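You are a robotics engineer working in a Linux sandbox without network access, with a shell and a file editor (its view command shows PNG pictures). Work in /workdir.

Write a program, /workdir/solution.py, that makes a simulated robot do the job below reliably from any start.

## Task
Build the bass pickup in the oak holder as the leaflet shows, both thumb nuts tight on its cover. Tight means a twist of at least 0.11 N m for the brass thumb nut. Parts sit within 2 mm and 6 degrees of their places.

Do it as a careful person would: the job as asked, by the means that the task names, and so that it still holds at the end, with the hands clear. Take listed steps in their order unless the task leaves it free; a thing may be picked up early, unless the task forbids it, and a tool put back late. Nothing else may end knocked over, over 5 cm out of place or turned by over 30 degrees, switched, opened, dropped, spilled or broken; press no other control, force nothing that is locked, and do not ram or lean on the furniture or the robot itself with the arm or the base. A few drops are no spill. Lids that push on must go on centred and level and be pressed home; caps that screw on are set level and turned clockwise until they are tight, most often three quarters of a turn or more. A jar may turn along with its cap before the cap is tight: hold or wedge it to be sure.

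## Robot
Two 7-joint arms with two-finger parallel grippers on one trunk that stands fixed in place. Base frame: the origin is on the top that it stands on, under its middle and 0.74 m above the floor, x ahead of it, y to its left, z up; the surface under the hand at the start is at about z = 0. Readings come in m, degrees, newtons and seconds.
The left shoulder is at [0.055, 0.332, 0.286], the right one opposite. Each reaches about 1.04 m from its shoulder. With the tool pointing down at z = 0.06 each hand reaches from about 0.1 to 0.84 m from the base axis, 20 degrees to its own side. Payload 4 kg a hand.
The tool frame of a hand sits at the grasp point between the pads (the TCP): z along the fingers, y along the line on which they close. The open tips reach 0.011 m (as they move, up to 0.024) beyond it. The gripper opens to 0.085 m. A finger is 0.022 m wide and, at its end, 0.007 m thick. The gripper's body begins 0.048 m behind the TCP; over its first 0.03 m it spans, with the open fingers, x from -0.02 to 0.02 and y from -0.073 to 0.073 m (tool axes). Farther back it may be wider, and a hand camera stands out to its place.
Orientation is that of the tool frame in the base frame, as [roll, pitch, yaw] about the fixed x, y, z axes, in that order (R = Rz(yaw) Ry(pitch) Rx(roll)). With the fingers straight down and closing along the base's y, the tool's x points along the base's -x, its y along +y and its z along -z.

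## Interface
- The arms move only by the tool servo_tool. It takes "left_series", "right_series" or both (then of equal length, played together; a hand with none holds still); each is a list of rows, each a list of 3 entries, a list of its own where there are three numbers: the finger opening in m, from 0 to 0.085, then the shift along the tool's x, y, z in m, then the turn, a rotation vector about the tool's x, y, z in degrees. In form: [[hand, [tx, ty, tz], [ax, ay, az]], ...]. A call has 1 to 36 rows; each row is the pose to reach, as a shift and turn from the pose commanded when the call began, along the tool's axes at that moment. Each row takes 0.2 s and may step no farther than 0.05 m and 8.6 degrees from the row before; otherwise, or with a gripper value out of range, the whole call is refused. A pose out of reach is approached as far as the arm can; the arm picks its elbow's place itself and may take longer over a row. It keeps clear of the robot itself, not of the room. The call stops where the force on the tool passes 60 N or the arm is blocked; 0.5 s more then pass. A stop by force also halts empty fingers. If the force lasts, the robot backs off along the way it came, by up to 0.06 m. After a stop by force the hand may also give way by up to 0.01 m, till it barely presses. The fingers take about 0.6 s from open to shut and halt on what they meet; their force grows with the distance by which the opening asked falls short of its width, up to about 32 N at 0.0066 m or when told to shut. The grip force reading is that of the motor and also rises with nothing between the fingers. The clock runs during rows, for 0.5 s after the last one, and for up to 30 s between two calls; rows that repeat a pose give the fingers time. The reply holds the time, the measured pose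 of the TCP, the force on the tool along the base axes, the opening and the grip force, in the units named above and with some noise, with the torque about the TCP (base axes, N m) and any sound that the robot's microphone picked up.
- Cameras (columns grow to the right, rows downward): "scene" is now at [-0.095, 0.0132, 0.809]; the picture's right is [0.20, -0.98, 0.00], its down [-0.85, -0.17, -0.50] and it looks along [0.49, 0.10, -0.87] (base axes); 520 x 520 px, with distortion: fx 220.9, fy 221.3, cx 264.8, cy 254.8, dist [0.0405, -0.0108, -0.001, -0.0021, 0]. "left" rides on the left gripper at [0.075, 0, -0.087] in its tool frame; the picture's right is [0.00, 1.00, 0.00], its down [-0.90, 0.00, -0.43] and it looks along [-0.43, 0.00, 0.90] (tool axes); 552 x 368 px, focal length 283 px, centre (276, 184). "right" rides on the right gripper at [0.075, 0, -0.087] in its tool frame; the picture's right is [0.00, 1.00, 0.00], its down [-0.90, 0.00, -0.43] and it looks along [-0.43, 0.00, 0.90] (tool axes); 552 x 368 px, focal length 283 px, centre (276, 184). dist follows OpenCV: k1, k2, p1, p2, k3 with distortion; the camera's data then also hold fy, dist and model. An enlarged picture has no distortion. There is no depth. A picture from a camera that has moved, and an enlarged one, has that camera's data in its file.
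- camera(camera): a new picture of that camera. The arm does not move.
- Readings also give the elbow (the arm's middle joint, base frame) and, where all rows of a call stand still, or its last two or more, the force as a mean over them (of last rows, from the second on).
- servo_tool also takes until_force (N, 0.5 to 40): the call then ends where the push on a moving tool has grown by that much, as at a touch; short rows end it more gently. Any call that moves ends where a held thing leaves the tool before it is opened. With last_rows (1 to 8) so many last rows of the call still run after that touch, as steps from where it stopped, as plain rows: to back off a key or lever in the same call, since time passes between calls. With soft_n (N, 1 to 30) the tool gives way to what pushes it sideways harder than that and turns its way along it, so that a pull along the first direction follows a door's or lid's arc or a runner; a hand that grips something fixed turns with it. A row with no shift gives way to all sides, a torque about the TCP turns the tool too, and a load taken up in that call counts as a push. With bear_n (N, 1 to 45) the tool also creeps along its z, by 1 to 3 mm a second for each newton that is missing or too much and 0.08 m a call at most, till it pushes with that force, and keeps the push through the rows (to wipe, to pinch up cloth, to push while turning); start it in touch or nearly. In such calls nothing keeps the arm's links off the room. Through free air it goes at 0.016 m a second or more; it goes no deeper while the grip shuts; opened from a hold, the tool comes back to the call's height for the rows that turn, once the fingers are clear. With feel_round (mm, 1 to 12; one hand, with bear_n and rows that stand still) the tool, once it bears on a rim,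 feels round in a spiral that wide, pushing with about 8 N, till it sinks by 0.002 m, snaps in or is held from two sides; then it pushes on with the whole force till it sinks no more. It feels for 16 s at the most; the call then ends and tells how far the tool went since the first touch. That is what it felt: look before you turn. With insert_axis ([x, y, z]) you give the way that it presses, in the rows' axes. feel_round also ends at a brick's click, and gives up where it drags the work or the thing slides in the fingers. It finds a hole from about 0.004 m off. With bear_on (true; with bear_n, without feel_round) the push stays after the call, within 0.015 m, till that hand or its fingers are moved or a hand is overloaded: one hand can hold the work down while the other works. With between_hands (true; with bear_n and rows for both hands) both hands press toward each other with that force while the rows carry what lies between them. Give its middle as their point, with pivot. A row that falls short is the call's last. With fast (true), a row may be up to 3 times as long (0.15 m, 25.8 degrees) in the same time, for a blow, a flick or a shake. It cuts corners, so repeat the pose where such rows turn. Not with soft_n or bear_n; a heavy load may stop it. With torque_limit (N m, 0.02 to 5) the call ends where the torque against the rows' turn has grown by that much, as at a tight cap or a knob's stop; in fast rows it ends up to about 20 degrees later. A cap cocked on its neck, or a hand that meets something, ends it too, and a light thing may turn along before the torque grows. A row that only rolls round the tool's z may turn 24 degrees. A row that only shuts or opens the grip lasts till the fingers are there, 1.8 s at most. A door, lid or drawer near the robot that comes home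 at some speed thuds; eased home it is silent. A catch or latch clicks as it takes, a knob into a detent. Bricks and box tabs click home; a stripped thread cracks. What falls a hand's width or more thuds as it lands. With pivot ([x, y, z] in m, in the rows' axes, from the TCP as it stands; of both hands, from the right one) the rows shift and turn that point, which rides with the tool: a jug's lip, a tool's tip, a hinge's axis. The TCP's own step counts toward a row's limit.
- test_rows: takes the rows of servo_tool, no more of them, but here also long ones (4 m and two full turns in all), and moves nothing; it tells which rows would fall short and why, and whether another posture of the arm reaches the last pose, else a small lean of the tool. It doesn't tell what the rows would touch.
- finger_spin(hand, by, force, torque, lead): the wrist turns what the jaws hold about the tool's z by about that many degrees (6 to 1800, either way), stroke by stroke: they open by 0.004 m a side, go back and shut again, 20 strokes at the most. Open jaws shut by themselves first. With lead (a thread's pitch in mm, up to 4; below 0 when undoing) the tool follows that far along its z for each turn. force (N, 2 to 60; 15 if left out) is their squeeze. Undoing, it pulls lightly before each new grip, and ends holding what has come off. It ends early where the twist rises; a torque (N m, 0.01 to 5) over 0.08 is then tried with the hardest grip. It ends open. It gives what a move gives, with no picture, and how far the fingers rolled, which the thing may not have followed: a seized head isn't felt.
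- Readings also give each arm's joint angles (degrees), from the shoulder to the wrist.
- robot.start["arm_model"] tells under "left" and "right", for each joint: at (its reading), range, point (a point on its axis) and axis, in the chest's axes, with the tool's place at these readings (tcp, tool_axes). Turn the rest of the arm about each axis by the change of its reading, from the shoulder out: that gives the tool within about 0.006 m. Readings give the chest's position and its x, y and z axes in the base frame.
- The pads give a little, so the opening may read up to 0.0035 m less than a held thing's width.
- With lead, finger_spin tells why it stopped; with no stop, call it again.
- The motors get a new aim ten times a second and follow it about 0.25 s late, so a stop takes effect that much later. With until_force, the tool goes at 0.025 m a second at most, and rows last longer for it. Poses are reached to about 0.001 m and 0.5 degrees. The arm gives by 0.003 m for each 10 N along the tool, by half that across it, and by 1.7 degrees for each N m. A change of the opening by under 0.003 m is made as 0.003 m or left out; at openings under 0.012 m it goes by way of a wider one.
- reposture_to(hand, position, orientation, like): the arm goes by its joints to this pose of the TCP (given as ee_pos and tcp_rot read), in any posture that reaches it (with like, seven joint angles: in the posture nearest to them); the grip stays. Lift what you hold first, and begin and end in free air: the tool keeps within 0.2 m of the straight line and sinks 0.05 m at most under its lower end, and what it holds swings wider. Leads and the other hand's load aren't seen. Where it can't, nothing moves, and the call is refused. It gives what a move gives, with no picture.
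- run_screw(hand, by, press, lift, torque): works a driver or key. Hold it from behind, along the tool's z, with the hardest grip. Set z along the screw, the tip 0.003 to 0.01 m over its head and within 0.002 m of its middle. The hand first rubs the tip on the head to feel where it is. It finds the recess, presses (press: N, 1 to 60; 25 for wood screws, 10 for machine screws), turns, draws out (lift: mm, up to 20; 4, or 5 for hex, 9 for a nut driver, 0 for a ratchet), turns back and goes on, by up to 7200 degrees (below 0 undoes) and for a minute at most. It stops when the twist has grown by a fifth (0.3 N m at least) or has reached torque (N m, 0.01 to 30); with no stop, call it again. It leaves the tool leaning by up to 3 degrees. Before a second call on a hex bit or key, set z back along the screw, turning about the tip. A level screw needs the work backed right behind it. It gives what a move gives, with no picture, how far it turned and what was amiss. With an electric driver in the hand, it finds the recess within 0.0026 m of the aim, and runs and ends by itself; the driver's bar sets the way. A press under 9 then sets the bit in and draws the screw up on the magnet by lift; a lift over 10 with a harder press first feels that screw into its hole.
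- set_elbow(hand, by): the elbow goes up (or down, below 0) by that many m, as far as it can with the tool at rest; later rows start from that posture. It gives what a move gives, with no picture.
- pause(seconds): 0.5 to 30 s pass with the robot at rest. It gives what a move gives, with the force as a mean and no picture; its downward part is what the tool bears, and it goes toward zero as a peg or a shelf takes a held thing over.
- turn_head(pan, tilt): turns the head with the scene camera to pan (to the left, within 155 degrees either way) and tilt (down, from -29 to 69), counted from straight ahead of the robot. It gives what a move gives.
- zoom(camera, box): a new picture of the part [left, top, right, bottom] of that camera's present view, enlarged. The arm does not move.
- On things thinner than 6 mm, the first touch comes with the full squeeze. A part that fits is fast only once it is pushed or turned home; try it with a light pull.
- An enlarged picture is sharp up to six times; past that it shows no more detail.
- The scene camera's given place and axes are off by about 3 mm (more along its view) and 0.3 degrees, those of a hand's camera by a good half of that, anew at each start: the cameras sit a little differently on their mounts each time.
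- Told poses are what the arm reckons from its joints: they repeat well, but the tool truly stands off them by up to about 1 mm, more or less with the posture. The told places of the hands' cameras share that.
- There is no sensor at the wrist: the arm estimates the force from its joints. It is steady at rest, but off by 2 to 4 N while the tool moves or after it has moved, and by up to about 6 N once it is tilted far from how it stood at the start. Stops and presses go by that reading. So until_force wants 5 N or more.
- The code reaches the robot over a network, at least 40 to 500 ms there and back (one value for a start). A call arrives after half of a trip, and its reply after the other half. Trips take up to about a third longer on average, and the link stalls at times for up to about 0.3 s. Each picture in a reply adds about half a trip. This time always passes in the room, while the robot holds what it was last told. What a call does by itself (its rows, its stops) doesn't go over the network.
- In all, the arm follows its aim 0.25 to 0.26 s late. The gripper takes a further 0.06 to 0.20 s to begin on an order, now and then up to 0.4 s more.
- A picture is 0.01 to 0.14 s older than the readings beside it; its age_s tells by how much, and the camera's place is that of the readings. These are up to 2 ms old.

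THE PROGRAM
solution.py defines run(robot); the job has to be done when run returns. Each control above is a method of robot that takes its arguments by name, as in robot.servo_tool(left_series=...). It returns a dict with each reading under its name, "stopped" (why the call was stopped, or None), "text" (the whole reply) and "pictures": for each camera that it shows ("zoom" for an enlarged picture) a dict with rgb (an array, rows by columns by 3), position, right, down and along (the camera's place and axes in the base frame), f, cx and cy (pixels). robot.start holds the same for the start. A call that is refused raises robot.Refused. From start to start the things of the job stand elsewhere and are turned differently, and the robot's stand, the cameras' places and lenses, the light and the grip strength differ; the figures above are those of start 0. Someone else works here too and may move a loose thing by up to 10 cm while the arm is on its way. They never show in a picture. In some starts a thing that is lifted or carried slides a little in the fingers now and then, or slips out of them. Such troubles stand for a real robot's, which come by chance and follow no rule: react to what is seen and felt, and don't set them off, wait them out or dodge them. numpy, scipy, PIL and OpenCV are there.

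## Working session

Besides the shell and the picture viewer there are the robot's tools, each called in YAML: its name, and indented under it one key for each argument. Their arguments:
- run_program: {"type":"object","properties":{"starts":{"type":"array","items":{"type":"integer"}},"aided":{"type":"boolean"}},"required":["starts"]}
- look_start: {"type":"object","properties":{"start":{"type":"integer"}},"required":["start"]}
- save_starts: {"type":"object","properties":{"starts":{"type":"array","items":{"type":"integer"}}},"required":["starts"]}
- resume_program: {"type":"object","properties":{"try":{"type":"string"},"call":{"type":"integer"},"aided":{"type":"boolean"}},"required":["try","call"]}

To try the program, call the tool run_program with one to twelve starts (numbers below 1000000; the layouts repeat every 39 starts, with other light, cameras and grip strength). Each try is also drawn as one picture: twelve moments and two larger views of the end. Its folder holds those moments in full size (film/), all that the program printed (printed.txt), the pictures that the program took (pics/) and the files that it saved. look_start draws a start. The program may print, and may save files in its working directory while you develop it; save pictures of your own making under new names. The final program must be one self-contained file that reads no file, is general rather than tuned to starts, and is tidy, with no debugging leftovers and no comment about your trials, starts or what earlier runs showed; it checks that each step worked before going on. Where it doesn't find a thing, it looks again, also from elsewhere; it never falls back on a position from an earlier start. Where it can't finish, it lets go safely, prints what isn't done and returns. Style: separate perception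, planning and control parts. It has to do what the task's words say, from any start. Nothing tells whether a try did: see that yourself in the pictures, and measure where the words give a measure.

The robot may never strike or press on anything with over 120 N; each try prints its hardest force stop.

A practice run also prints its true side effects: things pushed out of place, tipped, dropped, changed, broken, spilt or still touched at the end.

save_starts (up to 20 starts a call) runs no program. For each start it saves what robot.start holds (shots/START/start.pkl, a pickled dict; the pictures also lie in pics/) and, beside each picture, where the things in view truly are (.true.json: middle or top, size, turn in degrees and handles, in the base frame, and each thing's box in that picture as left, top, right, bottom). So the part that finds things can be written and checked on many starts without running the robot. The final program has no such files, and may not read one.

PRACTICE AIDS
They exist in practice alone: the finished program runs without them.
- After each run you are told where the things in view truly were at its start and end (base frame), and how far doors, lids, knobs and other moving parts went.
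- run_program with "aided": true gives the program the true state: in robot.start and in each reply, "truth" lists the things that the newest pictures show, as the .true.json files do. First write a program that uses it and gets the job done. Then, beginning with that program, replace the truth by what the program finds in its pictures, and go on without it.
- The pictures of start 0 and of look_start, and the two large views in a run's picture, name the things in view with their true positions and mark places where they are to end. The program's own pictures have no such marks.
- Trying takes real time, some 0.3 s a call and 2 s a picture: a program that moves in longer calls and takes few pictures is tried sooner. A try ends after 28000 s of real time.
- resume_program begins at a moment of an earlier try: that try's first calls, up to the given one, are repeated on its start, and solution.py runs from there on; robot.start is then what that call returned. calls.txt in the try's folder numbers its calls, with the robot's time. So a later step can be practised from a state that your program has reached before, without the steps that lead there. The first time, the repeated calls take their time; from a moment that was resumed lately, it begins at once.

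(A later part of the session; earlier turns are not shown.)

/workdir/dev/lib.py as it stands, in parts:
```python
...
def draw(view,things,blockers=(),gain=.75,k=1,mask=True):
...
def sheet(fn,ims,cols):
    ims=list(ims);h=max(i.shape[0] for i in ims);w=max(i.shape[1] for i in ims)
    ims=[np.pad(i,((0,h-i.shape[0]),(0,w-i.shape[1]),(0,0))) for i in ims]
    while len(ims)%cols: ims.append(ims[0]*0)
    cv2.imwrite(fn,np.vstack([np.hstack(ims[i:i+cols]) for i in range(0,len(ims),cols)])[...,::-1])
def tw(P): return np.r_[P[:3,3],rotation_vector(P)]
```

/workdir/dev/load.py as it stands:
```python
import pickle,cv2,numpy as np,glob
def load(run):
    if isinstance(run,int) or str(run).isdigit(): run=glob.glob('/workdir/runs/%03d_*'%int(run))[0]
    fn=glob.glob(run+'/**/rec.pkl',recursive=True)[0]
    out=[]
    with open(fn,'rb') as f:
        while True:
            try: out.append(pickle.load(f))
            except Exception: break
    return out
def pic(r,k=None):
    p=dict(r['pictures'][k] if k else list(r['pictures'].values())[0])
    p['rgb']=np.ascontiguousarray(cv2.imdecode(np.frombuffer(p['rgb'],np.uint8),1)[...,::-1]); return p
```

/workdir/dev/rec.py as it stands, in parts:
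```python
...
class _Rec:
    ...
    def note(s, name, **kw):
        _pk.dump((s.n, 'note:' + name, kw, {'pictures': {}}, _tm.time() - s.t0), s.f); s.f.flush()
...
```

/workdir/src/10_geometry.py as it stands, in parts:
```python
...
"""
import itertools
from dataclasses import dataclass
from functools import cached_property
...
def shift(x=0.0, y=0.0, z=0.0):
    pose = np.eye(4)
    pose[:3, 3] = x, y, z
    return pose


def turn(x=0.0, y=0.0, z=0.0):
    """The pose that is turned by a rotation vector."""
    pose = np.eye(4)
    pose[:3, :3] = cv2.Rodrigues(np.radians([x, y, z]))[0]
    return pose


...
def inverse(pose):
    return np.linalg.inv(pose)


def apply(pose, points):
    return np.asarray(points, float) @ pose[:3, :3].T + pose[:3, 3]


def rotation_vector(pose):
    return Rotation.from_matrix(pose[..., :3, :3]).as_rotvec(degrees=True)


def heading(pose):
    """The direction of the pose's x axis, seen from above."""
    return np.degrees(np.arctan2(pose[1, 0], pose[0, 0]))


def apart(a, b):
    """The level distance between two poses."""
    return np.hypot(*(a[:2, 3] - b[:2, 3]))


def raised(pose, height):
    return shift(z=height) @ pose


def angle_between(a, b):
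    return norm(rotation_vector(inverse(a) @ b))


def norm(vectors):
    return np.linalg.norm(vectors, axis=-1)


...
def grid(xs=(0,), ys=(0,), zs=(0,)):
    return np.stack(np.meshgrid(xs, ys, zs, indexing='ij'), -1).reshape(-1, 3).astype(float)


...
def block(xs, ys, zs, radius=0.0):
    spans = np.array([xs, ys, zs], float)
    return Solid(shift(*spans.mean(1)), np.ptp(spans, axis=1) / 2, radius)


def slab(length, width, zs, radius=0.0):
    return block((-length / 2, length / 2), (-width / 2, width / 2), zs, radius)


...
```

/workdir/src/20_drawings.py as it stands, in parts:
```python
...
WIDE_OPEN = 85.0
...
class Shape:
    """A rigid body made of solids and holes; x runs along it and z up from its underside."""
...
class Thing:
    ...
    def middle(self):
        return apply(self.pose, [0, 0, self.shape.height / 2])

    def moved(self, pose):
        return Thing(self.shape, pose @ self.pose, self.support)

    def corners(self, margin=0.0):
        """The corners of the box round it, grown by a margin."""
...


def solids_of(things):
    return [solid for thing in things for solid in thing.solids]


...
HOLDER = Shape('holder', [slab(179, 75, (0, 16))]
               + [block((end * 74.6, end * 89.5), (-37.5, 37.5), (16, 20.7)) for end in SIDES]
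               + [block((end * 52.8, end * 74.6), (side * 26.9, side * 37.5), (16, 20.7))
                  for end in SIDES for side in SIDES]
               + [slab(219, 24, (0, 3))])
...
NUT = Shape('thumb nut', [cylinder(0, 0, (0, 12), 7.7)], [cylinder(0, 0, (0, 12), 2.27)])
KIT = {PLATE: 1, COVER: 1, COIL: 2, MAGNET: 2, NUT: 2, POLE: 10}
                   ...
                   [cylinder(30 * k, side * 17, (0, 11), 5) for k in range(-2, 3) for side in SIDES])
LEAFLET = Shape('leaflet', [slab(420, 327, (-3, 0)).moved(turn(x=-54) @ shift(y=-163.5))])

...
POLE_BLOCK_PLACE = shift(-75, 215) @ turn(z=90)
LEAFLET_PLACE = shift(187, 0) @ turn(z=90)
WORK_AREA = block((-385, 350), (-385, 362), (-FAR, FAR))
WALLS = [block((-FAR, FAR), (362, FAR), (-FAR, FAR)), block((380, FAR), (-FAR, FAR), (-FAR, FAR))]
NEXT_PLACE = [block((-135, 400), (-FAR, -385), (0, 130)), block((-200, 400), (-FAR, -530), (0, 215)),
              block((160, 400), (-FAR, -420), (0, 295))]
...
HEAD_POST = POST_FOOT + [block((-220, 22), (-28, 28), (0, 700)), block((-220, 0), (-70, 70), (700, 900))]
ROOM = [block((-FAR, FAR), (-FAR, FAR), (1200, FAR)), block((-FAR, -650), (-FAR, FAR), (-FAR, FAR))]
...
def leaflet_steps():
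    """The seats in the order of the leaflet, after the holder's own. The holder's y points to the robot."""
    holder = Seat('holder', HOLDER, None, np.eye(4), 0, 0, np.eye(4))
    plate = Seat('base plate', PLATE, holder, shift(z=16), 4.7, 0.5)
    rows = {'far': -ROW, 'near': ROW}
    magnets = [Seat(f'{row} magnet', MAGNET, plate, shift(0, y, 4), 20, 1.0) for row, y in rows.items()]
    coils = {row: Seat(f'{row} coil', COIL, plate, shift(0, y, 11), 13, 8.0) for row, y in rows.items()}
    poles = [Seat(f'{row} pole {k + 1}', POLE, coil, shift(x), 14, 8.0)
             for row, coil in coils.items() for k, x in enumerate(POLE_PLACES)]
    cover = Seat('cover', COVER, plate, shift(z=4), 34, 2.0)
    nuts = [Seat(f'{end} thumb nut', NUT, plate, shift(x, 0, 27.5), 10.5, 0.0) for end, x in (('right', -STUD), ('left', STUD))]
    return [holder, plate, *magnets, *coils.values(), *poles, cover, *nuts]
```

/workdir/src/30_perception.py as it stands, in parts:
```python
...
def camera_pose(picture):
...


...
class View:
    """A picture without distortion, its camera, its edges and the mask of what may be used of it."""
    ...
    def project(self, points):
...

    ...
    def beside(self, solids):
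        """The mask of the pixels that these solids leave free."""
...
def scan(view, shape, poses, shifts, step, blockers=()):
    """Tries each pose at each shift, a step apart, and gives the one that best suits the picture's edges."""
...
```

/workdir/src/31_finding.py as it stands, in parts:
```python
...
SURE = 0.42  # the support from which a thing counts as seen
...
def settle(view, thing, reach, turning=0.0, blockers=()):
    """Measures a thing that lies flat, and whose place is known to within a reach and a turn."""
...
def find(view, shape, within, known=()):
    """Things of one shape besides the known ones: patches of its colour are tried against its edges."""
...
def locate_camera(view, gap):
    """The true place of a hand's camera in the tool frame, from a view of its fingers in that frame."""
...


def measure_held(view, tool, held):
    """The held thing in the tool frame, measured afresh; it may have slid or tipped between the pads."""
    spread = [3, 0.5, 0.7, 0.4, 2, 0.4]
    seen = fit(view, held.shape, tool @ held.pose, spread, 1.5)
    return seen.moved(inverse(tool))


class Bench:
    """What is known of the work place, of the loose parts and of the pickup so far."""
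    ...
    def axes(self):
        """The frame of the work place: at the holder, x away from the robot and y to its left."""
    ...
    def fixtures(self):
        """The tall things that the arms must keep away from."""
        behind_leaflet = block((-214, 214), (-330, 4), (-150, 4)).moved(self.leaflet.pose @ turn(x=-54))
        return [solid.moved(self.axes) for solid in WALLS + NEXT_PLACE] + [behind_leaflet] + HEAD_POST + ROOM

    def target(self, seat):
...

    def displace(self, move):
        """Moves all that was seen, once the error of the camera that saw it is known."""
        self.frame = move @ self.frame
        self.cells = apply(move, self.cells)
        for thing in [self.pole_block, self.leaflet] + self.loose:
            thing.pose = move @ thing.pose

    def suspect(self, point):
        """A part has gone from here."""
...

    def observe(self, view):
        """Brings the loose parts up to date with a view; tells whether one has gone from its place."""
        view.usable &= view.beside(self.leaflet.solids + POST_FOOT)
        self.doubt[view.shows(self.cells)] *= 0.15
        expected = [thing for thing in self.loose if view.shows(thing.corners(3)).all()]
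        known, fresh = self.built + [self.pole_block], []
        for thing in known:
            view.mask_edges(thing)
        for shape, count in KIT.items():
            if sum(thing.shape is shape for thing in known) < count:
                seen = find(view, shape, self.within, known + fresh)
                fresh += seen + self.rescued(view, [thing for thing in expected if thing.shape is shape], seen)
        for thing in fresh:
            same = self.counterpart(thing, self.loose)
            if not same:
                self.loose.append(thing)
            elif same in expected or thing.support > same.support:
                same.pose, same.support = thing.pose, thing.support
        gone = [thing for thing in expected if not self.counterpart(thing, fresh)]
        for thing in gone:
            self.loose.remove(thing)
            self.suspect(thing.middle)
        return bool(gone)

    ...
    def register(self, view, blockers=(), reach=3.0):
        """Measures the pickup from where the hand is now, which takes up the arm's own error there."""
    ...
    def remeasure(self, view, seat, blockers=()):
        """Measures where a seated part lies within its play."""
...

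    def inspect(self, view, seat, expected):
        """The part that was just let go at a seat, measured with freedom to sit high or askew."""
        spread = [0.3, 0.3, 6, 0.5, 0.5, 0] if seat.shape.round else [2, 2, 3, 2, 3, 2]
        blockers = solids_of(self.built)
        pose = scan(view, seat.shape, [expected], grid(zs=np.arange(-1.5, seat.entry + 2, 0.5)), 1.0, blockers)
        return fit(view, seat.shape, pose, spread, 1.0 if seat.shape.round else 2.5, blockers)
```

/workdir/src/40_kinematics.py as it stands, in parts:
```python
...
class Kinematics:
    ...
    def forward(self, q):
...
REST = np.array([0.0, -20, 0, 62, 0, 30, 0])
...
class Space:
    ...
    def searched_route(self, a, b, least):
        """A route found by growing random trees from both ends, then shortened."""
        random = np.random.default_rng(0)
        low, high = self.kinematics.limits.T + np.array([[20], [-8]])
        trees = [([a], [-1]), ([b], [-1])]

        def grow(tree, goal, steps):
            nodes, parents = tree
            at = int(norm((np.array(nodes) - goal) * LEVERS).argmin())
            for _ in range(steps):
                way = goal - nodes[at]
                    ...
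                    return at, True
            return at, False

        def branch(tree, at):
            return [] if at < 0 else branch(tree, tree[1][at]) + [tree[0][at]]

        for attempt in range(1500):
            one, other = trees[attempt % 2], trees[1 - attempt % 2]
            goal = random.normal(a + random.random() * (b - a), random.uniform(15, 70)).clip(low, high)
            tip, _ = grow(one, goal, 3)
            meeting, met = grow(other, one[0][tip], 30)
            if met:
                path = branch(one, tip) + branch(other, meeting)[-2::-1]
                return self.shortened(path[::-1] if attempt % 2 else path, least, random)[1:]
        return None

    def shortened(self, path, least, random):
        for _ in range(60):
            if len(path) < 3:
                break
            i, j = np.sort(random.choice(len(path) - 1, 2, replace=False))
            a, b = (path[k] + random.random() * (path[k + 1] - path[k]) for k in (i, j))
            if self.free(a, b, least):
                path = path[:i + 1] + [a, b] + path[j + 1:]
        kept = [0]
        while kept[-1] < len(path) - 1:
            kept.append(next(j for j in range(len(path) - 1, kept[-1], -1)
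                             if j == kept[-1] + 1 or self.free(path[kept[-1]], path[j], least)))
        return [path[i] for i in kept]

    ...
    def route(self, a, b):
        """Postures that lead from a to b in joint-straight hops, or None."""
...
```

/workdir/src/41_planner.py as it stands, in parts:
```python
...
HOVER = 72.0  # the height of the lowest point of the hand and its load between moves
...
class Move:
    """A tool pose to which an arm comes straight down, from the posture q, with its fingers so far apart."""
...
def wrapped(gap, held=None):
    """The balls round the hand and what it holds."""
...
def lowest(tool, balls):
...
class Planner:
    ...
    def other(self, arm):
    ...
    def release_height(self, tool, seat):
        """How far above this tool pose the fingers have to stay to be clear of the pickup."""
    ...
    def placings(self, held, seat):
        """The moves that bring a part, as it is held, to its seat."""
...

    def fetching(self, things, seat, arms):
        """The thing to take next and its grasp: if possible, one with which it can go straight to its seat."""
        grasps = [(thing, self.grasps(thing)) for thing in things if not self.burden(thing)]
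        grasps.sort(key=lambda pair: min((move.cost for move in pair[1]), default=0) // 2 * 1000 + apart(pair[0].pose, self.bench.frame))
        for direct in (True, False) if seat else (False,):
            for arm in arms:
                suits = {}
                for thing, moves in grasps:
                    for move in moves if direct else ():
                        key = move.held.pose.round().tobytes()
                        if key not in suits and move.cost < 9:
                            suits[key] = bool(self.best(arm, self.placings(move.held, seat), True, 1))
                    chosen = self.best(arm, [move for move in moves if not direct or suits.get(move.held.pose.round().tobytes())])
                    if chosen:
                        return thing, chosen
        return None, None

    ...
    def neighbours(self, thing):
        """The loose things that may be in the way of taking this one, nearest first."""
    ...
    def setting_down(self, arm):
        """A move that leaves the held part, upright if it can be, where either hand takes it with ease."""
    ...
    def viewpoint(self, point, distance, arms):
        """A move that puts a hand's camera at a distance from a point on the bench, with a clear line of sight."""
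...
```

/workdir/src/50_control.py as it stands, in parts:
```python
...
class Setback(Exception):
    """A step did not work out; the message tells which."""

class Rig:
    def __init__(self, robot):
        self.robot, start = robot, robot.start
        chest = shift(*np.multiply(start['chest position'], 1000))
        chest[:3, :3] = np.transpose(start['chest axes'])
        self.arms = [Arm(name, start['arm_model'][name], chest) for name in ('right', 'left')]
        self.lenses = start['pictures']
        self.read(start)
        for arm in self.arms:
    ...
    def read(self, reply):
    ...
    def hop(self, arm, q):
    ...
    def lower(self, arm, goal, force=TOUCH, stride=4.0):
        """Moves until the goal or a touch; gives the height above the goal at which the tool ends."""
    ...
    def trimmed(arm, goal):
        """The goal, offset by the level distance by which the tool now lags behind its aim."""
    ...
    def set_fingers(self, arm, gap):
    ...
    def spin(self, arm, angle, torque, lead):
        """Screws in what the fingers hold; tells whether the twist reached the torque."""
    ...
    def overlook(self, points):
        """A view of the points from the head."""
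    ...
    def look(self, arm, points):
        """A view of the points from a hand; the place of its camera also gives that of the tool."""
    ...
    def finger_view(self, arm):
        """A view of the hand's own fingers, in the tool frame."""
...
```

View /workdir/pics/s0.png

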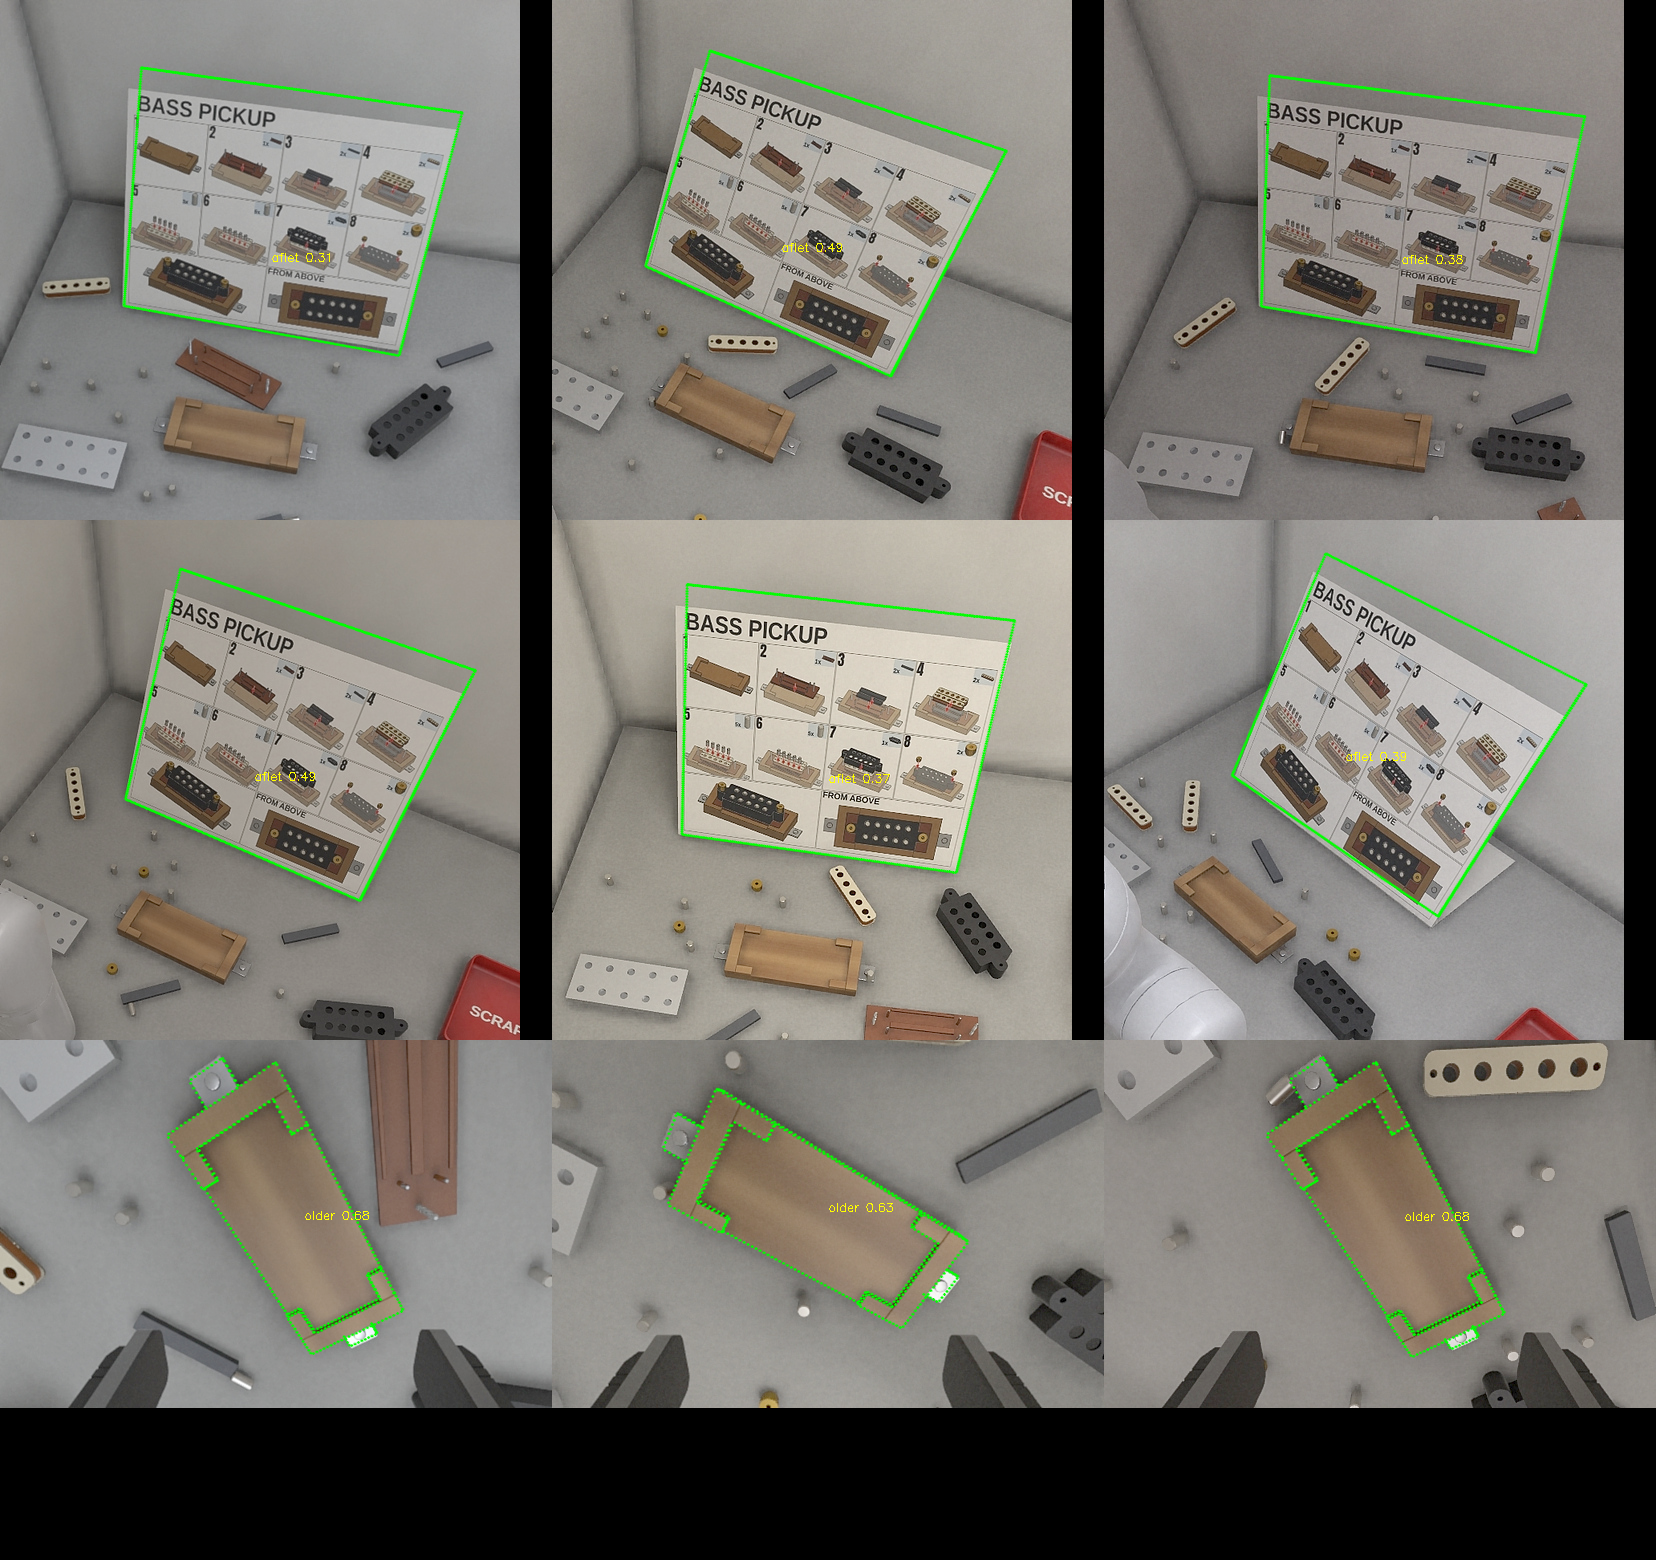

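```bash
cd /workdir; cat > /tmp/a.py <<'E'
exec(open('/workdir/dev/lib.py').read())
from scipy.optimize import least_squares
D={0:[(129,88),(457,128),(402,351),(124,303)],6:[(694-552,68),(996-552,167),(892-552,376),(645-552,266)],25:[(676-552,606-520),(1013-552,639-520),(957-552,872-520),(679-552,834-520)],27:[(1313-1104,572-520),(1565-1104,715-520),(1431-1104,923-520),(1233-1104,778-520)]}
V={};B={}
for s in (0,6,19,20,25,27):
    L=load(f'runs/013_start{s}');Z=[(kw['camera'],pic(r)) for n,name,kw,r,t in L if name=='zoom']
    p=Z[6][1];v=View(p,camera_pose(p));h=max(find(v,HOLDER,lambda p:(p[:,0]>100)&(p[:,0]<520)),key=lambda t:t.support);B[s]=Bench(h)
    p=Z[7][1];V[s]=View(p,camera_pose(p))
def res(p):
    o=[]
    for i,s in enumerate(D):
        P=B[s].axes@shift(*p[4+3*i:6+3*i])@turn(z=90+p[6+3*i])@shift(z=p[3])@turn(x=-p[0])
        o+=[(V[s].project(apply(P,[(p[2]/2,-p[1],0),(-p[2]/2,-p[1],0),(-p[2]/2,0,0),(p[2]/2,0,0)]))-D[s]).ravel()]
    return np.r_[np.concatenate(o),p[2]-420]
r=least_squares(res,np.r_[60,297,420,3,[187,0,0]*4]);print(r.x,r.fun)
a,l,w,z=r.x[:4]
LF=Shape('leaflet', [slab(w, l, (-1, 0)).moved(shift(z=z)@turn(x=-a) @ shift(y=-l/2))])
ims=[]
for s in V:
    t=Thing(LF,B[s].axes@shift(r.x[4::3].mean())@turn(z=90));l=settle(V[s],t,30,5);print(tw(inverse(t.pose)@l.pose),l.support);ims.append(draw(V[s],[l],mask=False))
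sheet('pics/s0.png',ims,3)
E
time python3 /tmp/a.py
```

```text
[ 59.  300.6 420.    5.6 189.3  -0.1   0.2 178.3  22.9  -1.1 189.4  -1.4   0.6 186.2   2.9   0.8] [ 1.2 -1.1  0.7  0.5 -1.3 -1.5 -0.8  2.2  0.1 -0.7  0.2  1.8  0.5 -1.8 -1.   0.5  1.3 -0.  -1.9  2.  -0.3 -1.8  1.   0.5 -0.9 -1.7  1.  -0.8  0.2  3.  -0.7 -1.8 -0. ]
[-0.  -0.2  0.4 -0.  -0.   0.3] 0.9108190638806605
[24.2  9.3 -0.6 -0.   0.  -1.9] 0.9024954643856685
[-12.    6.1  -0.1  -0.   -0.   -2.7] 0.856523285654823
[-0.5 -1.2 -1.4 -0.   0.  -0. ] 0.740401661039392
[ 0.3 -0.7  0.8 -0.  -0.   0. ] 0.8599798072924255
[ 2.1 -0.1 -1.1 -0.   0.   0.3] 0.7957225222087436
real	0m4.161s
user	0m4.014s
sys	0m0.235s
```

View /workdir/pics/s0.png

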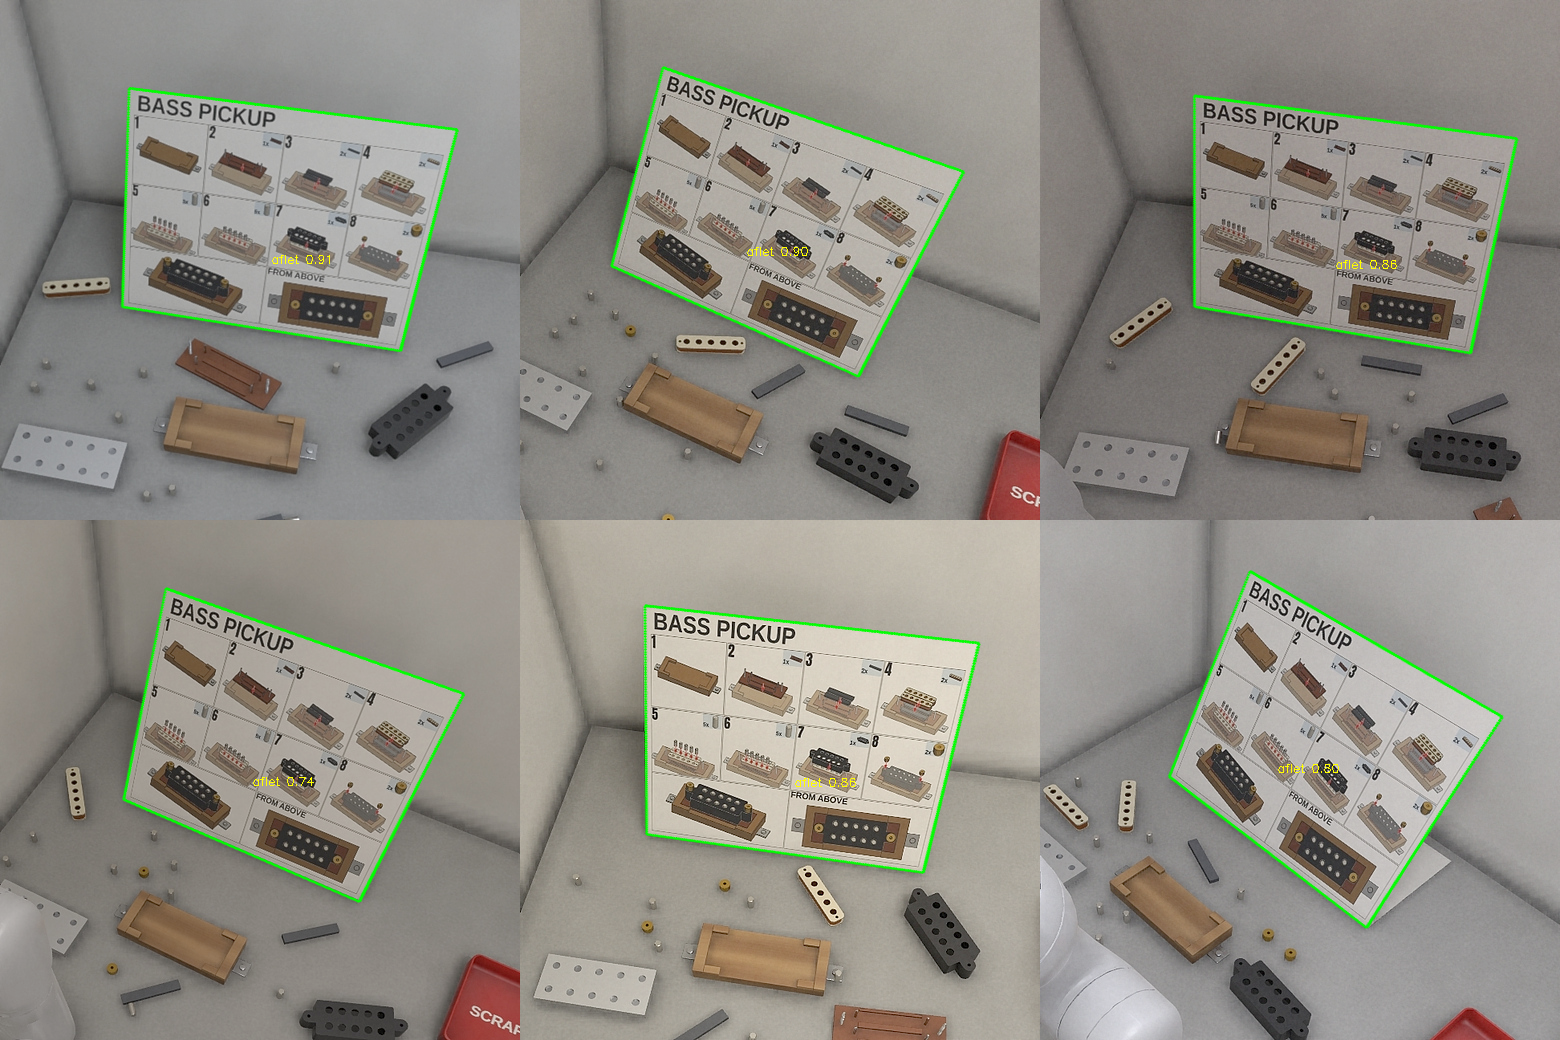

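```bash
cd /workdir; python3 - <<'E'
s=open('src/20_drawings.py').read()
s=s.replace("LEAFLET = Shape('leaflet', [slab(420, 327, (-3, 0)).moved(turn(x=-54) @ shift(y=-163.5))])",
"LEAFLET_LEAN = shift(z=5.6) @ turn(x=-59)\nLEAFLET = Shape('leaflet', [block((-210, 210), (-300, 0), (-1, 0)).moved(LEAFLET_LEAN)])\nLEAFLET_STAND = block((-213, 213), (-304, 8), (-150, 3)).moved(LEAFLET_LEAN)")
s=s.replace("LEAFLET_PLACE = shift(187, 0)","LEAFLET_PLACE = shift(186, 0)")
open('src/20_drawings.py','w').write(s)
s=open('src/31_finding.py').read()
s=s.replace("""        behind_leaflet = block((-214, 214), (-330, 4), (-150, 4)).moved(self.leaflet.pose @ turn(x=-54))
        return [solid.moved(self.axes) for solid in WALLS + NEXT_PLACE] + [behind_leaflet] + HEAD_POST + ROOM
""","""        around = [solid.moved(self.axes) for solid in WALLS + NEXT_PLACE]
        return around + [LEAFLET_STAND.moved(self.leaflet.pose)] + HEAD_POST + ROOM
""")
s=s.replace('''    def observe(self, view):''','''    def likeliest(self):
        """The place at which a look is most likely to turn up a part that is not known."""
        nearness = np.exp(-(norm(self.cells[:, None] - self.cells) / 80) ** 2)
        best = (nearness @ self.doubt).argmax()
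        self.doubt *= 1 - nearness[best] / 2
        return self.cells[best]

    def observe(self, view):''')
s=s.replace('''    """The held thing in the tool frame, measured afresh; it may have slid or tipped between the pads."""
    spread = [3, 0.5, 0.7, 0.4, 2, 0.4]
    seen = fit(view, held.shape, tool @ held.pose, spread, 1.5)
    return seen.moved(inverse(tool))
''','''    """The held thing in the tool frame, measured afresh; it may have slid or tipped between the pads."""
    spread = [3, 0.5, 0.7, 0.4, 2, 0.4]
    seen = fit(view, held.shape, tool @ held.pose, spread, 1.5)
    return seen.moved(inverse(tool))
''')
open('src/31_finding.py','w').write(s)
E
cat > src/60_job.py <<'E'
# ======================================================================================
# The job
# ======================================================================================

TIGHT = 0.15  # newton metres to which the nuts are turned; the task asks for 0.11 at least
PITCH = 0.7  # of the studs' thread
ATTEMPTS = 14  # for each part


class Job:
    def __init__(self, robot):
        self.rig = Rig(robot)
        self.planner = Planner(self.rig.arms)
        self.arm = self.rig.arms[0]  # the one at work; the other waits at rest
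        self.bench = None
        self.tight = set()

    @property
    def arms(self):
        return [self.arm, self.planner.other(self.arm)]

    # Getting about

    def check_grip(self):
        arm = self.arm
        if arm.held and abs(arm.gap - arm.held.shape.width) > 3.5:
            name, arm.held = arm.held.shape.name, None
            self.bench.suspect(arm.tool[:3, 3])
            raise Setback(f'the {name} is not in the fingers')

    def rise(self):
        """Takes the hand straight up out of the clutter; an empty one then opens wide, to clear its view."""
        arm = self.arm
        missing = HOVER - lowest(arm.aim, wrapped(min(arm.gap, 30), arm.held))
        if missing > 5:
            self.rig.move(arm, raised(arm.aim, missing), stride=10)
        self.check_grip()
        if not arm.held and arm.asked_gap < WIDE_OPEN:
            self.rig.set_fingers(arm, WIDE_OPEN)

    def travel(self, arm, q):
        if arm is not self.arm:
            self.travel(self.arm, REST)
            self.arm = arm
        for _ in range(4):
            if abs(arm.q - q).max() < 1:
                return
            for posture in self.planner.route(arm, q) or ():
                self.rig.hop(arm, posture)
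                self.check_grip()
                if abs(arm.q - posture).max() > 12:
                    break
            else:
                if norm(arm.tool[:3, 3] - arm.kinematics.forward(q)[:3, 3]) < 5:
                    return
        raise Setback(f'the {arm.name} arm has no way to its next place')

    def over(self, move):
        """Whether the arm is near enough to the top of a move to go on without changing its posture."""
        return move.arm is self.arm and abs(move.q - self.arm.q).max() < 25 and apart(
            self.arm.tool, move.tool) < 15 and angle_between(self.arm.tool, move.tool) < 8

    def line_up(self, move):
        self.rig.move(self.arm, raised(move.tool, self.arm.aim[2, 3] - move.tool[2, 3]), stride=8)

    # Looking

    def get_ready(self):
        """Takes both arms out of the way and finds how their cameras sit."""
        for arm in self.rig.arms[::-1]:
            self.arm = arm
            self.travel(arm, REST)
            self.rig.set_fingers(arm, WIDE_OPEN)
            for _ in range(3):
                camera, support = locate_camera(self.rig.finger_view(arm), arm.gap)
                if support > SURE:
                    arm.camera = camera
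                    break
            else:
                raise Setback(f'the {arm.name} camera does not show the fingers')

    def find_holder(self):
        for ys in ((-100, 750), (-100, 350), (100, 550), (300, 750), (-500, 0), (-750, -300)):
            seen = find(self.rig.overlook(grid((150, 470), ys)), HOLDER, lambda points: abs(points[:, 0] - 330) < 220)
            for holder in sorted(seen, key=lambda thing: -thing.support):
                holder = settle(self.rig.overlook(holder.corners(30)), holder, 6, 3)
                if holder.support > SURE:
                    return holder
        raise Setback('the holder is not to be seen')

    def survey(self):
        """Maps the work place from the head, then puts the map right by a close look at the holder."""
        bench = self.bench = self.planner.bench = Bench(self.find_holder())
        bench.leaflet = settle(self.rig.overlook(bench.leaflet.corners(40)), bench.leaflet, 40, 6)
        bench.pole_block = settle(self.rig.overlook(bench.pole_block.corners(40)), bench.pole_block, 30, 8)
        for x, y, _ in grid((-200, 0, 200), (-240, 0, 240)):
            bench.observe(self.rig.overlook(apply(bench.axes, grid((x - 135, x + 135), (y - 150, y + 150), (0, 20)))))
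        for distance in (250, 210, 300):
            before = bench.frame
            if bench.register(self.look_at(bench.frame[:3, 3], distance), reach=16):
                return bench.follow(before)
        raise Setback('the holder cannot be measured')

    def look_at(self, point, distance=250):
        move = self.planner.viewpoint(point, distance, self.arms)
        if not move:
            raise Setback('a place is out of the hands\' sight')
        self.travel(move.arm, move.q)
        return self.rig.look(self.arm, point + grid((-110, 110), (-110, 110)))

    def search(self, shape):
        """The loose parts of a shape; if none is known, the hand looks for one, in the likeliest places first."""
        for _ in range(40):
            things = [thing for thing in self.bench.loose if thing.shape is shape]
            if things:
                return things
            with contextlib.suppress(Setback):
                self.bench.observe(self.look_at(self.bench.likeliest()))
        raise Failure(f'no {shape.name} is to be found')

    # Handling

    def approach(self, things, seat):
        """Goes to a part, and gives it with its grasp once a close look has borne them out."""
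        thing, move = self.planner.fetching(things, seat, self.arms)
        if not move:
            thing, move = self.planner.fetching([other for thing in things for other in self.planner.neighbours(thing)], None, self.arms)
            seat = None
        if not move:
            self.bench.observe(self.look_at(random.choice(things).middle))
        for _ in range(3):
            if not move:
                break
            self.travel(move.arm, move.q)
            self.bench.observe(self.rig.look(self.arm, thing.corners(35)))
            if thing not in self.bench.loose:
                raise Setback(f'the {thing.shape.name} has gone from its place')
            move = self.planner.fetching([thing], seat, self.arms)[1]
            if move and self.over(move):
                return thing, move
        raise Setback(f'the {things[0].shape.name} cannot be got at')

    def pick(self, thing, move):
        arm, rig = self.arm, self.rig
        arm.asked_gap = move.gap
        self.line_up(move)
        if rig.lower(arm, move.tool) > 2:
            raise Setback(f'the fingers met something on the way to the {thing.shape.name}')
        rig.set_fingers(arm, 0)
        self.bench.loose.remove(thing)
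        arm.held = move.held
        self.rise()

    def let_go(self, gap):
        self.rig.set_fingers(self.arm, gap)
        thing, self.arm.held = self.arm.held.moved(self.arm.tool), None
        self.rise()
        return thing

    def set_down(self):
        """Leaves the held part on a free spot, to be taken afresh."""
        arm = self.arm
        move = self.planner.setting_down(arm)
        if not move:
            raise Setback(f'there is no room to set the {arm.held.shape.name} down')
        self.travel(arm, move.q)
        self.rig.lower(arm, raised(move.tool, -2))
        self.check_grip()
        self.bench.loose.append(self.let_go(move.gap))

    def aim(self, seat):
        """Measures the held part and the pickup in one picture."""
        arm, bench = self.arm, self.bench
        view = self.rig.look(arm, np.vstack([Thing(seat.shape, bench.target(seat)).corners(25), arm.held.moved(arm.tool).corners(5)]))
        arm.held = measure_held(view, arm.tool, arm.held)
        view.usable &= view.beside(arm.held.moved(arm.tool).solids)
        if bench.register(view):
            bench.remeasure(view, seat.host)

    def bring(self, seat):
        """Takes the held part to above its seat; gives the move into it, or None if this grip has none."""
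        arm = self.arm
        for visit in range(4):
            move = self.planner.best(arm, self.planner.placings(arm.held, seat), True)
            if not move or visit and self.over(move):
                return move
            self.travel(arm, move.q)
            self.aim(seat)
        return None

    def insert(self, seat, move):
        """Lowers the held part into its seat and lets it go."""
        arm, rig = self.arm, self.rig
        self.line_up(move)
        for nudge in ((0, 0), (0, 0), (0.7, 0), (-0.7, 0), (0, 0.7), (0, -0.7)):
            goal = self.planner.seating(arm.held, seat, arm.tool) @ shift(*nudge)
            stop = self.planner.release_height(goal, seat)
            rig.lower(arm, raised(goal, seat.entry + 3), stride=8)
            height = stop - 1 + rig.lower(arm, rig.trimmed(arm, raised(goal, stop - 1)))
            self.check_grip()
            if height < max(stop, seat.drop) + 1.2:
                return
            rig.move(arm, raised(arm.aim, max(4, seat.entry + 5 - height)), stride=6)
            self.aim(seat)
        raise Setback(f'the {seat.name} does not go in')

    def confirm(self, seat, expected):
        """Looks at a part that was just put in; it counts as seated only if it is seen to be."""
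        view = self.rig.look(self.arm, expected.corners(30))
        self.bench.register(view)
        if not self.bench.accept(view, seat):
            raise Setback(f'the {seat.name} does not sit right')

    def tighten(self, seat):
        arm, rig = self.arm, self.rig
        for _ in range(10):
            if rig.spin(arm, 1800, TIGHT, PITCH):
                self.tight.add(seat)
                return
        raise Setback(f'the {seat.name} does not come tight')

    def attempt(self, seat):
        """One try at a seat. It may instead end with a part set down, where it is easier to take."""
        self.rise()
        if not self.arm.held:
            self.pick(*self.approach(self.search(seat.shape), seat))
        move = self.arm.held.shape is seat.shape and self.bring(seat)
        if not move:
            return self.set_down()
        self.insert(seat, move)
        if seat.shape is NUT:
            self.tighten(seat)
        self.confirm(seat, self.let_go(move.gap + 4 * (seat.shape is NUT)))

    def build(self):
        for seat in self.bench.seats[1:]:
            last = None
            for _ in range(ATTEMPTS):
                try:
                    self.attempt(seat)
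                except Setback as setback:
                    last = setback
                if seat.pose is not None:
                    break
            else:
                raise Failure(f'the {seat.name} could not be put in: {last}')

    def finish(self):
        """Lets go safely and takes the hand away."""
        with contextlib.suppress(Setback):
            if self.bench:
                self.rise()
            if self.arm.held:
                self.set_down()
            self.travel(self.arm, REST)

    def undone(self):
        seats = self.bench.seats if self.bench else leaflet_steps()
        return [seat.name for seat in seats if seat.pose is None or seat.shape is NUT and seat not in self.tight]


def run(robot):
    job = Job(robot)
    try:
        job.get_ready()
        job.survey()
        job.build()
    except (Setback, Failure) as reason:
        print(f'Giving up: {reason}.')
    job.finish()
    undone = job.undone()
    print(f'Not done: {", ".join(undone)}.' if undone else 'The pickup is built and both thumb nuts are tight.')
E
python3 - <<'E'
s=open('/workdir/src/10_geometry.py').read()
s=s.replace("import itertools\n","import contextlib\nimport itertools\nimport random\n")
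open('/workdir/src/10_geometry.py','w').write(s)
s=open('/workdir/src/50_control.py').read()
s=s.replace('''class Rig:''','''class Failure(Exception):
    """The job cannot be finished; the message tells why."""


class Rig:''').rstrip()+"\n\n\n"
open('/workdir/src/50_control.py','w').write(s)
s=open('/workdir/src/40_kinematics.py').read()
s=s.replace("random = np.random.default_rng(0)","chance = np.random.default_rng(0)").replace("random.normal(a + random.random() * (b - a), random.uniform(15, 70))","chance.normal(a + chance.random() * (b - a), chance.uniform(15, 70))").replace("least, random)","least, chance)").replace("random.choice(len","chance.choice(len").replace("random.random() * (path","chance.random() * (path")
open('/workdir/src/40_kinematics.py','w').write(s)
s=open('/workdir/src/31_finding.py').read()
s=s.replace('''    def displace(self, move):
        """Moves all that was seen, once the error of the camera that saw it is known."""
        self.frame = move @ self.frame
''','''    def follow(self, before):
        """Moves all that the head saw along with the holder, which it took to be at the frame given."""
        move = shift(*(self.frame - before)[:2, 3])
''')
s=s[:s.index("    def inspect(")]+'''    def accept(self, view, seat):
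        """Measures a part at its seat, free to sit high or askew, and counts it as seated or else as loose."""
        expected, blockers = self.target(seat), solids_of(self.built)
        spread = [0.3, 0.3, 6, 0.5, 0.5, 0] if seat.shape.round else [2, 2, 3, 2, 3, 2]
        pose = scan(view, seat.shape, [expected], grid(zs=np.arange(-1.5, seat.entry + 2, 0.5)), 1.0, blockers)
        seen = fit(view, seat.shape, pose, spread, 1.0 if seat.shape.round else 2.5, blockers)
        errors = norm(seen.corners() - Thing(seat.shape, expected).corners())
        if seen.support > 0.3 and errors.max() < 2:
            seat.pose = inverse(self.frame) @ expected
            self.remeasure(view, seat)
        elif seen.support > 0.3:
            self.loose.append(seen)
        else:
            self.suspect(expected[:3, 3])
        return seat.pose is not None
'''
open('/workdir/src/31_finding.py','w').write(s)
s=open('/workdir/src/41_planner.py').read()
s=s.replace('''    def fetching(self''','''    def seating(self, held, seat, tool):
        """Of the two tool poses that bring a held part to its seat, the one nearer to that given."""
        tools = [self.bench.target(seat) @ turn(z=spin) @ inverse(held.pose) for spin in (0, 180)]
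        return min(tools, key=lambda other: angle_between(tool, other))

    def fetching(self''')
open('/workdir/src/41_planner.py','w').write(s)
s=open('/workdir/src/20_drawings.py').read()
s=s.replace("shift(x, 0, 27.5), 10.5, 0.0)","shift(x, 0, 27.5), 10.5, 8.0)")
open('/workdir/src/20_drawings.py','w').write(s)
E
cat > dev/trace.py <<'E'


# ---- development trace (not part of the final program) ----
_LOG = open('log.txt', 'w')
_T0 = [0]
def _log(*a):
    import time
    print('%4d %5.1f' % (REC.n, time.process_time()), *a, file=_LOG, flush=True)
def _tw(P): return np.r_[P[:3, 3], rotation_vector(P)].round(1).tolist()
def _d(x):
    if isinstance(x, Thing): return '%s@%s h%.0f up%.2f s%.2f' % (x.shape.name, x.middle.round(1).tolist(), heading(x.pose), x.pose[2, 2], x.support)
    if isinstance(x, Move): return 'Move(%s %s tilt%.0f yaw%.0f gap%.0f c%.1f)' % (x.arm and x.arm.name, x.tool[:3, 3].round(1).tolist(), np.degrees(np.arcsin(x.tool[2, 0])), heading(x.tool), x.gap, x.cost)
    if isinstance(x, (Seat, Shape, Arm)): return x.name
    if isinstance(x, (list, tuple)): return '[' + ', '.join(_d(y) for y in x[:3]) + ']'
    if isinstance(x, np.ndarray): return str(_tw(x) if x.shape == (4, 4) else x.round(1).tolist()) if x.size <= 16 else ''
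    if isinstance(x, View): return 'view'
    return '%.2f' % x if isinstance(x, float) else str(x)
def _wrap(cls, name, after=None, before=None):
    fn = getattr(cls, name)
    def w(self, *a, **k):
        state = before(self, *a) if before else None
        try: r = fn(self, *a, **k)
        except Setback as e:
            if name == 'attempt': _log('!! SETBACK', a[0].name, e); _SB.append('%d %s' % (REC.n, e))
            raise
        _log(name, after(self, r, state, *a) if after else _d(a) + ' -> ' + _d(r))
        return r
    setattr(cls, name, w)
_SB = []
def _snap(self, *a):
    b = self.bench
    REC.note('state', seat=a[0].name, blob=_dump(self))
def _dump(job):
    b = job.bench
    return dict(frame=b.frame, seats=[s.pose for s in b.seats], block=b.pole_block.pose, leaflet=b.leaflet.pose, cells=b.cells, doubt=b.doubt,
                loose=[(t.shape.name, t.pose, t.support) for t in b.loose], arm=job.arm.name, tight=[s.name for s in job.tight],
                arms={a.name: (a.camera, a.asked_gap, a.aim, a.held and (a.held.shape.name, a.held.pose)) for a in job.rig.arms})
_wrap(Job, 'attempt', lambda s, r, st, seat: '== ' + seat.name + (' done' if seat.pose is not None else ' open'), _snap)
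_wrap(Job, 'survey', lambda s, r, st: str(_tw(s.bench.frame)) + ' leaflet %.2f block %.2f ' % (s.bench.leaflet.support, s.bench.pole_block.support) + str({k.name: sum(t.shape is k for t in s.bench.loose) for k in KIT}))
_wrap(Planner, 'fetching', lambda s, r, st, *a: _d(r))
_wrap(Planner, 'setting_down', lambda s, r, st, *a: _d(r))
_wrap(Job, 'look_at'); _wrap(Job, 'bring')
_wrap(Rig, 'lower', lambda s, r, st, arm, goal: '%.1f err %s' % (r, (arm.tool - goal)[:2, 3].round(1)))
_wrap(Rig, 'spin', lambda s, r, st, arm, *a: '%s %s' % (r, arm.tool[:3, 3].round(1)))
_wrap(Bench, 'register', lambda s, r, st, *a: '%s d=%s' % (r, _tw(inverse(st) @ s.frame)), lambda s, *a: s.frame)
_wrap(Bench, 'remeasure', lambda s, r, st, v, seat: '%s off=%s' % (seat.name, _tw(inverse(seat.host.pose @ seat.place) @ seat.pose) if seat.host else ''))
_wrap(Bench, 'observe', lambda s, r, st, v: 'gone %s new %s' % ([_d(t) for t in st if t not in s.loose], [_d(t) for t in s.loose if t not in st]), lambda s, v: list(s.loose))
_wrap(Bench, 'accept', lambda s, r, st, v, seat: '%s last fit %s' % (r, _LAST[1]))
_LAST = [None, None]
_fit = fit
def fit(view, shape, pose, spread, reach, blockers=()):
    r = _fit(view, shape, pose, spread, reach, blockers)
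    import sys
    f = sys._getframe(1)
    if f.f_code.co_name == 'accept': _LAST[1] = '%s s%.2f' % (_tw(inverse(f.f_locals['expected']) @ r.pose), r.support)
    if f.f_code.co_name in ('accept', 'register', 'measure_held'): REC.note('fit', by=f.f_code.co_name, camera=view.pose, shape=shape.name, pose=r.pose, support=r.support)
    return r
_mh = measure_held
def measure_held(view, tool, held):
    r = _mh(view, tool, held)
    _log('held', _tw(inverse(held.pose) @ r.pose), 's%.2f' % r.support)
    return r
_run0 = run
def run(robot):
    _run0(robot)
    print('setbacks:', '; '.join(_SB[:8]), '(%d)' % len(_SB))
E
dev/build.sh dev
```

```text
1689 solution.py
```

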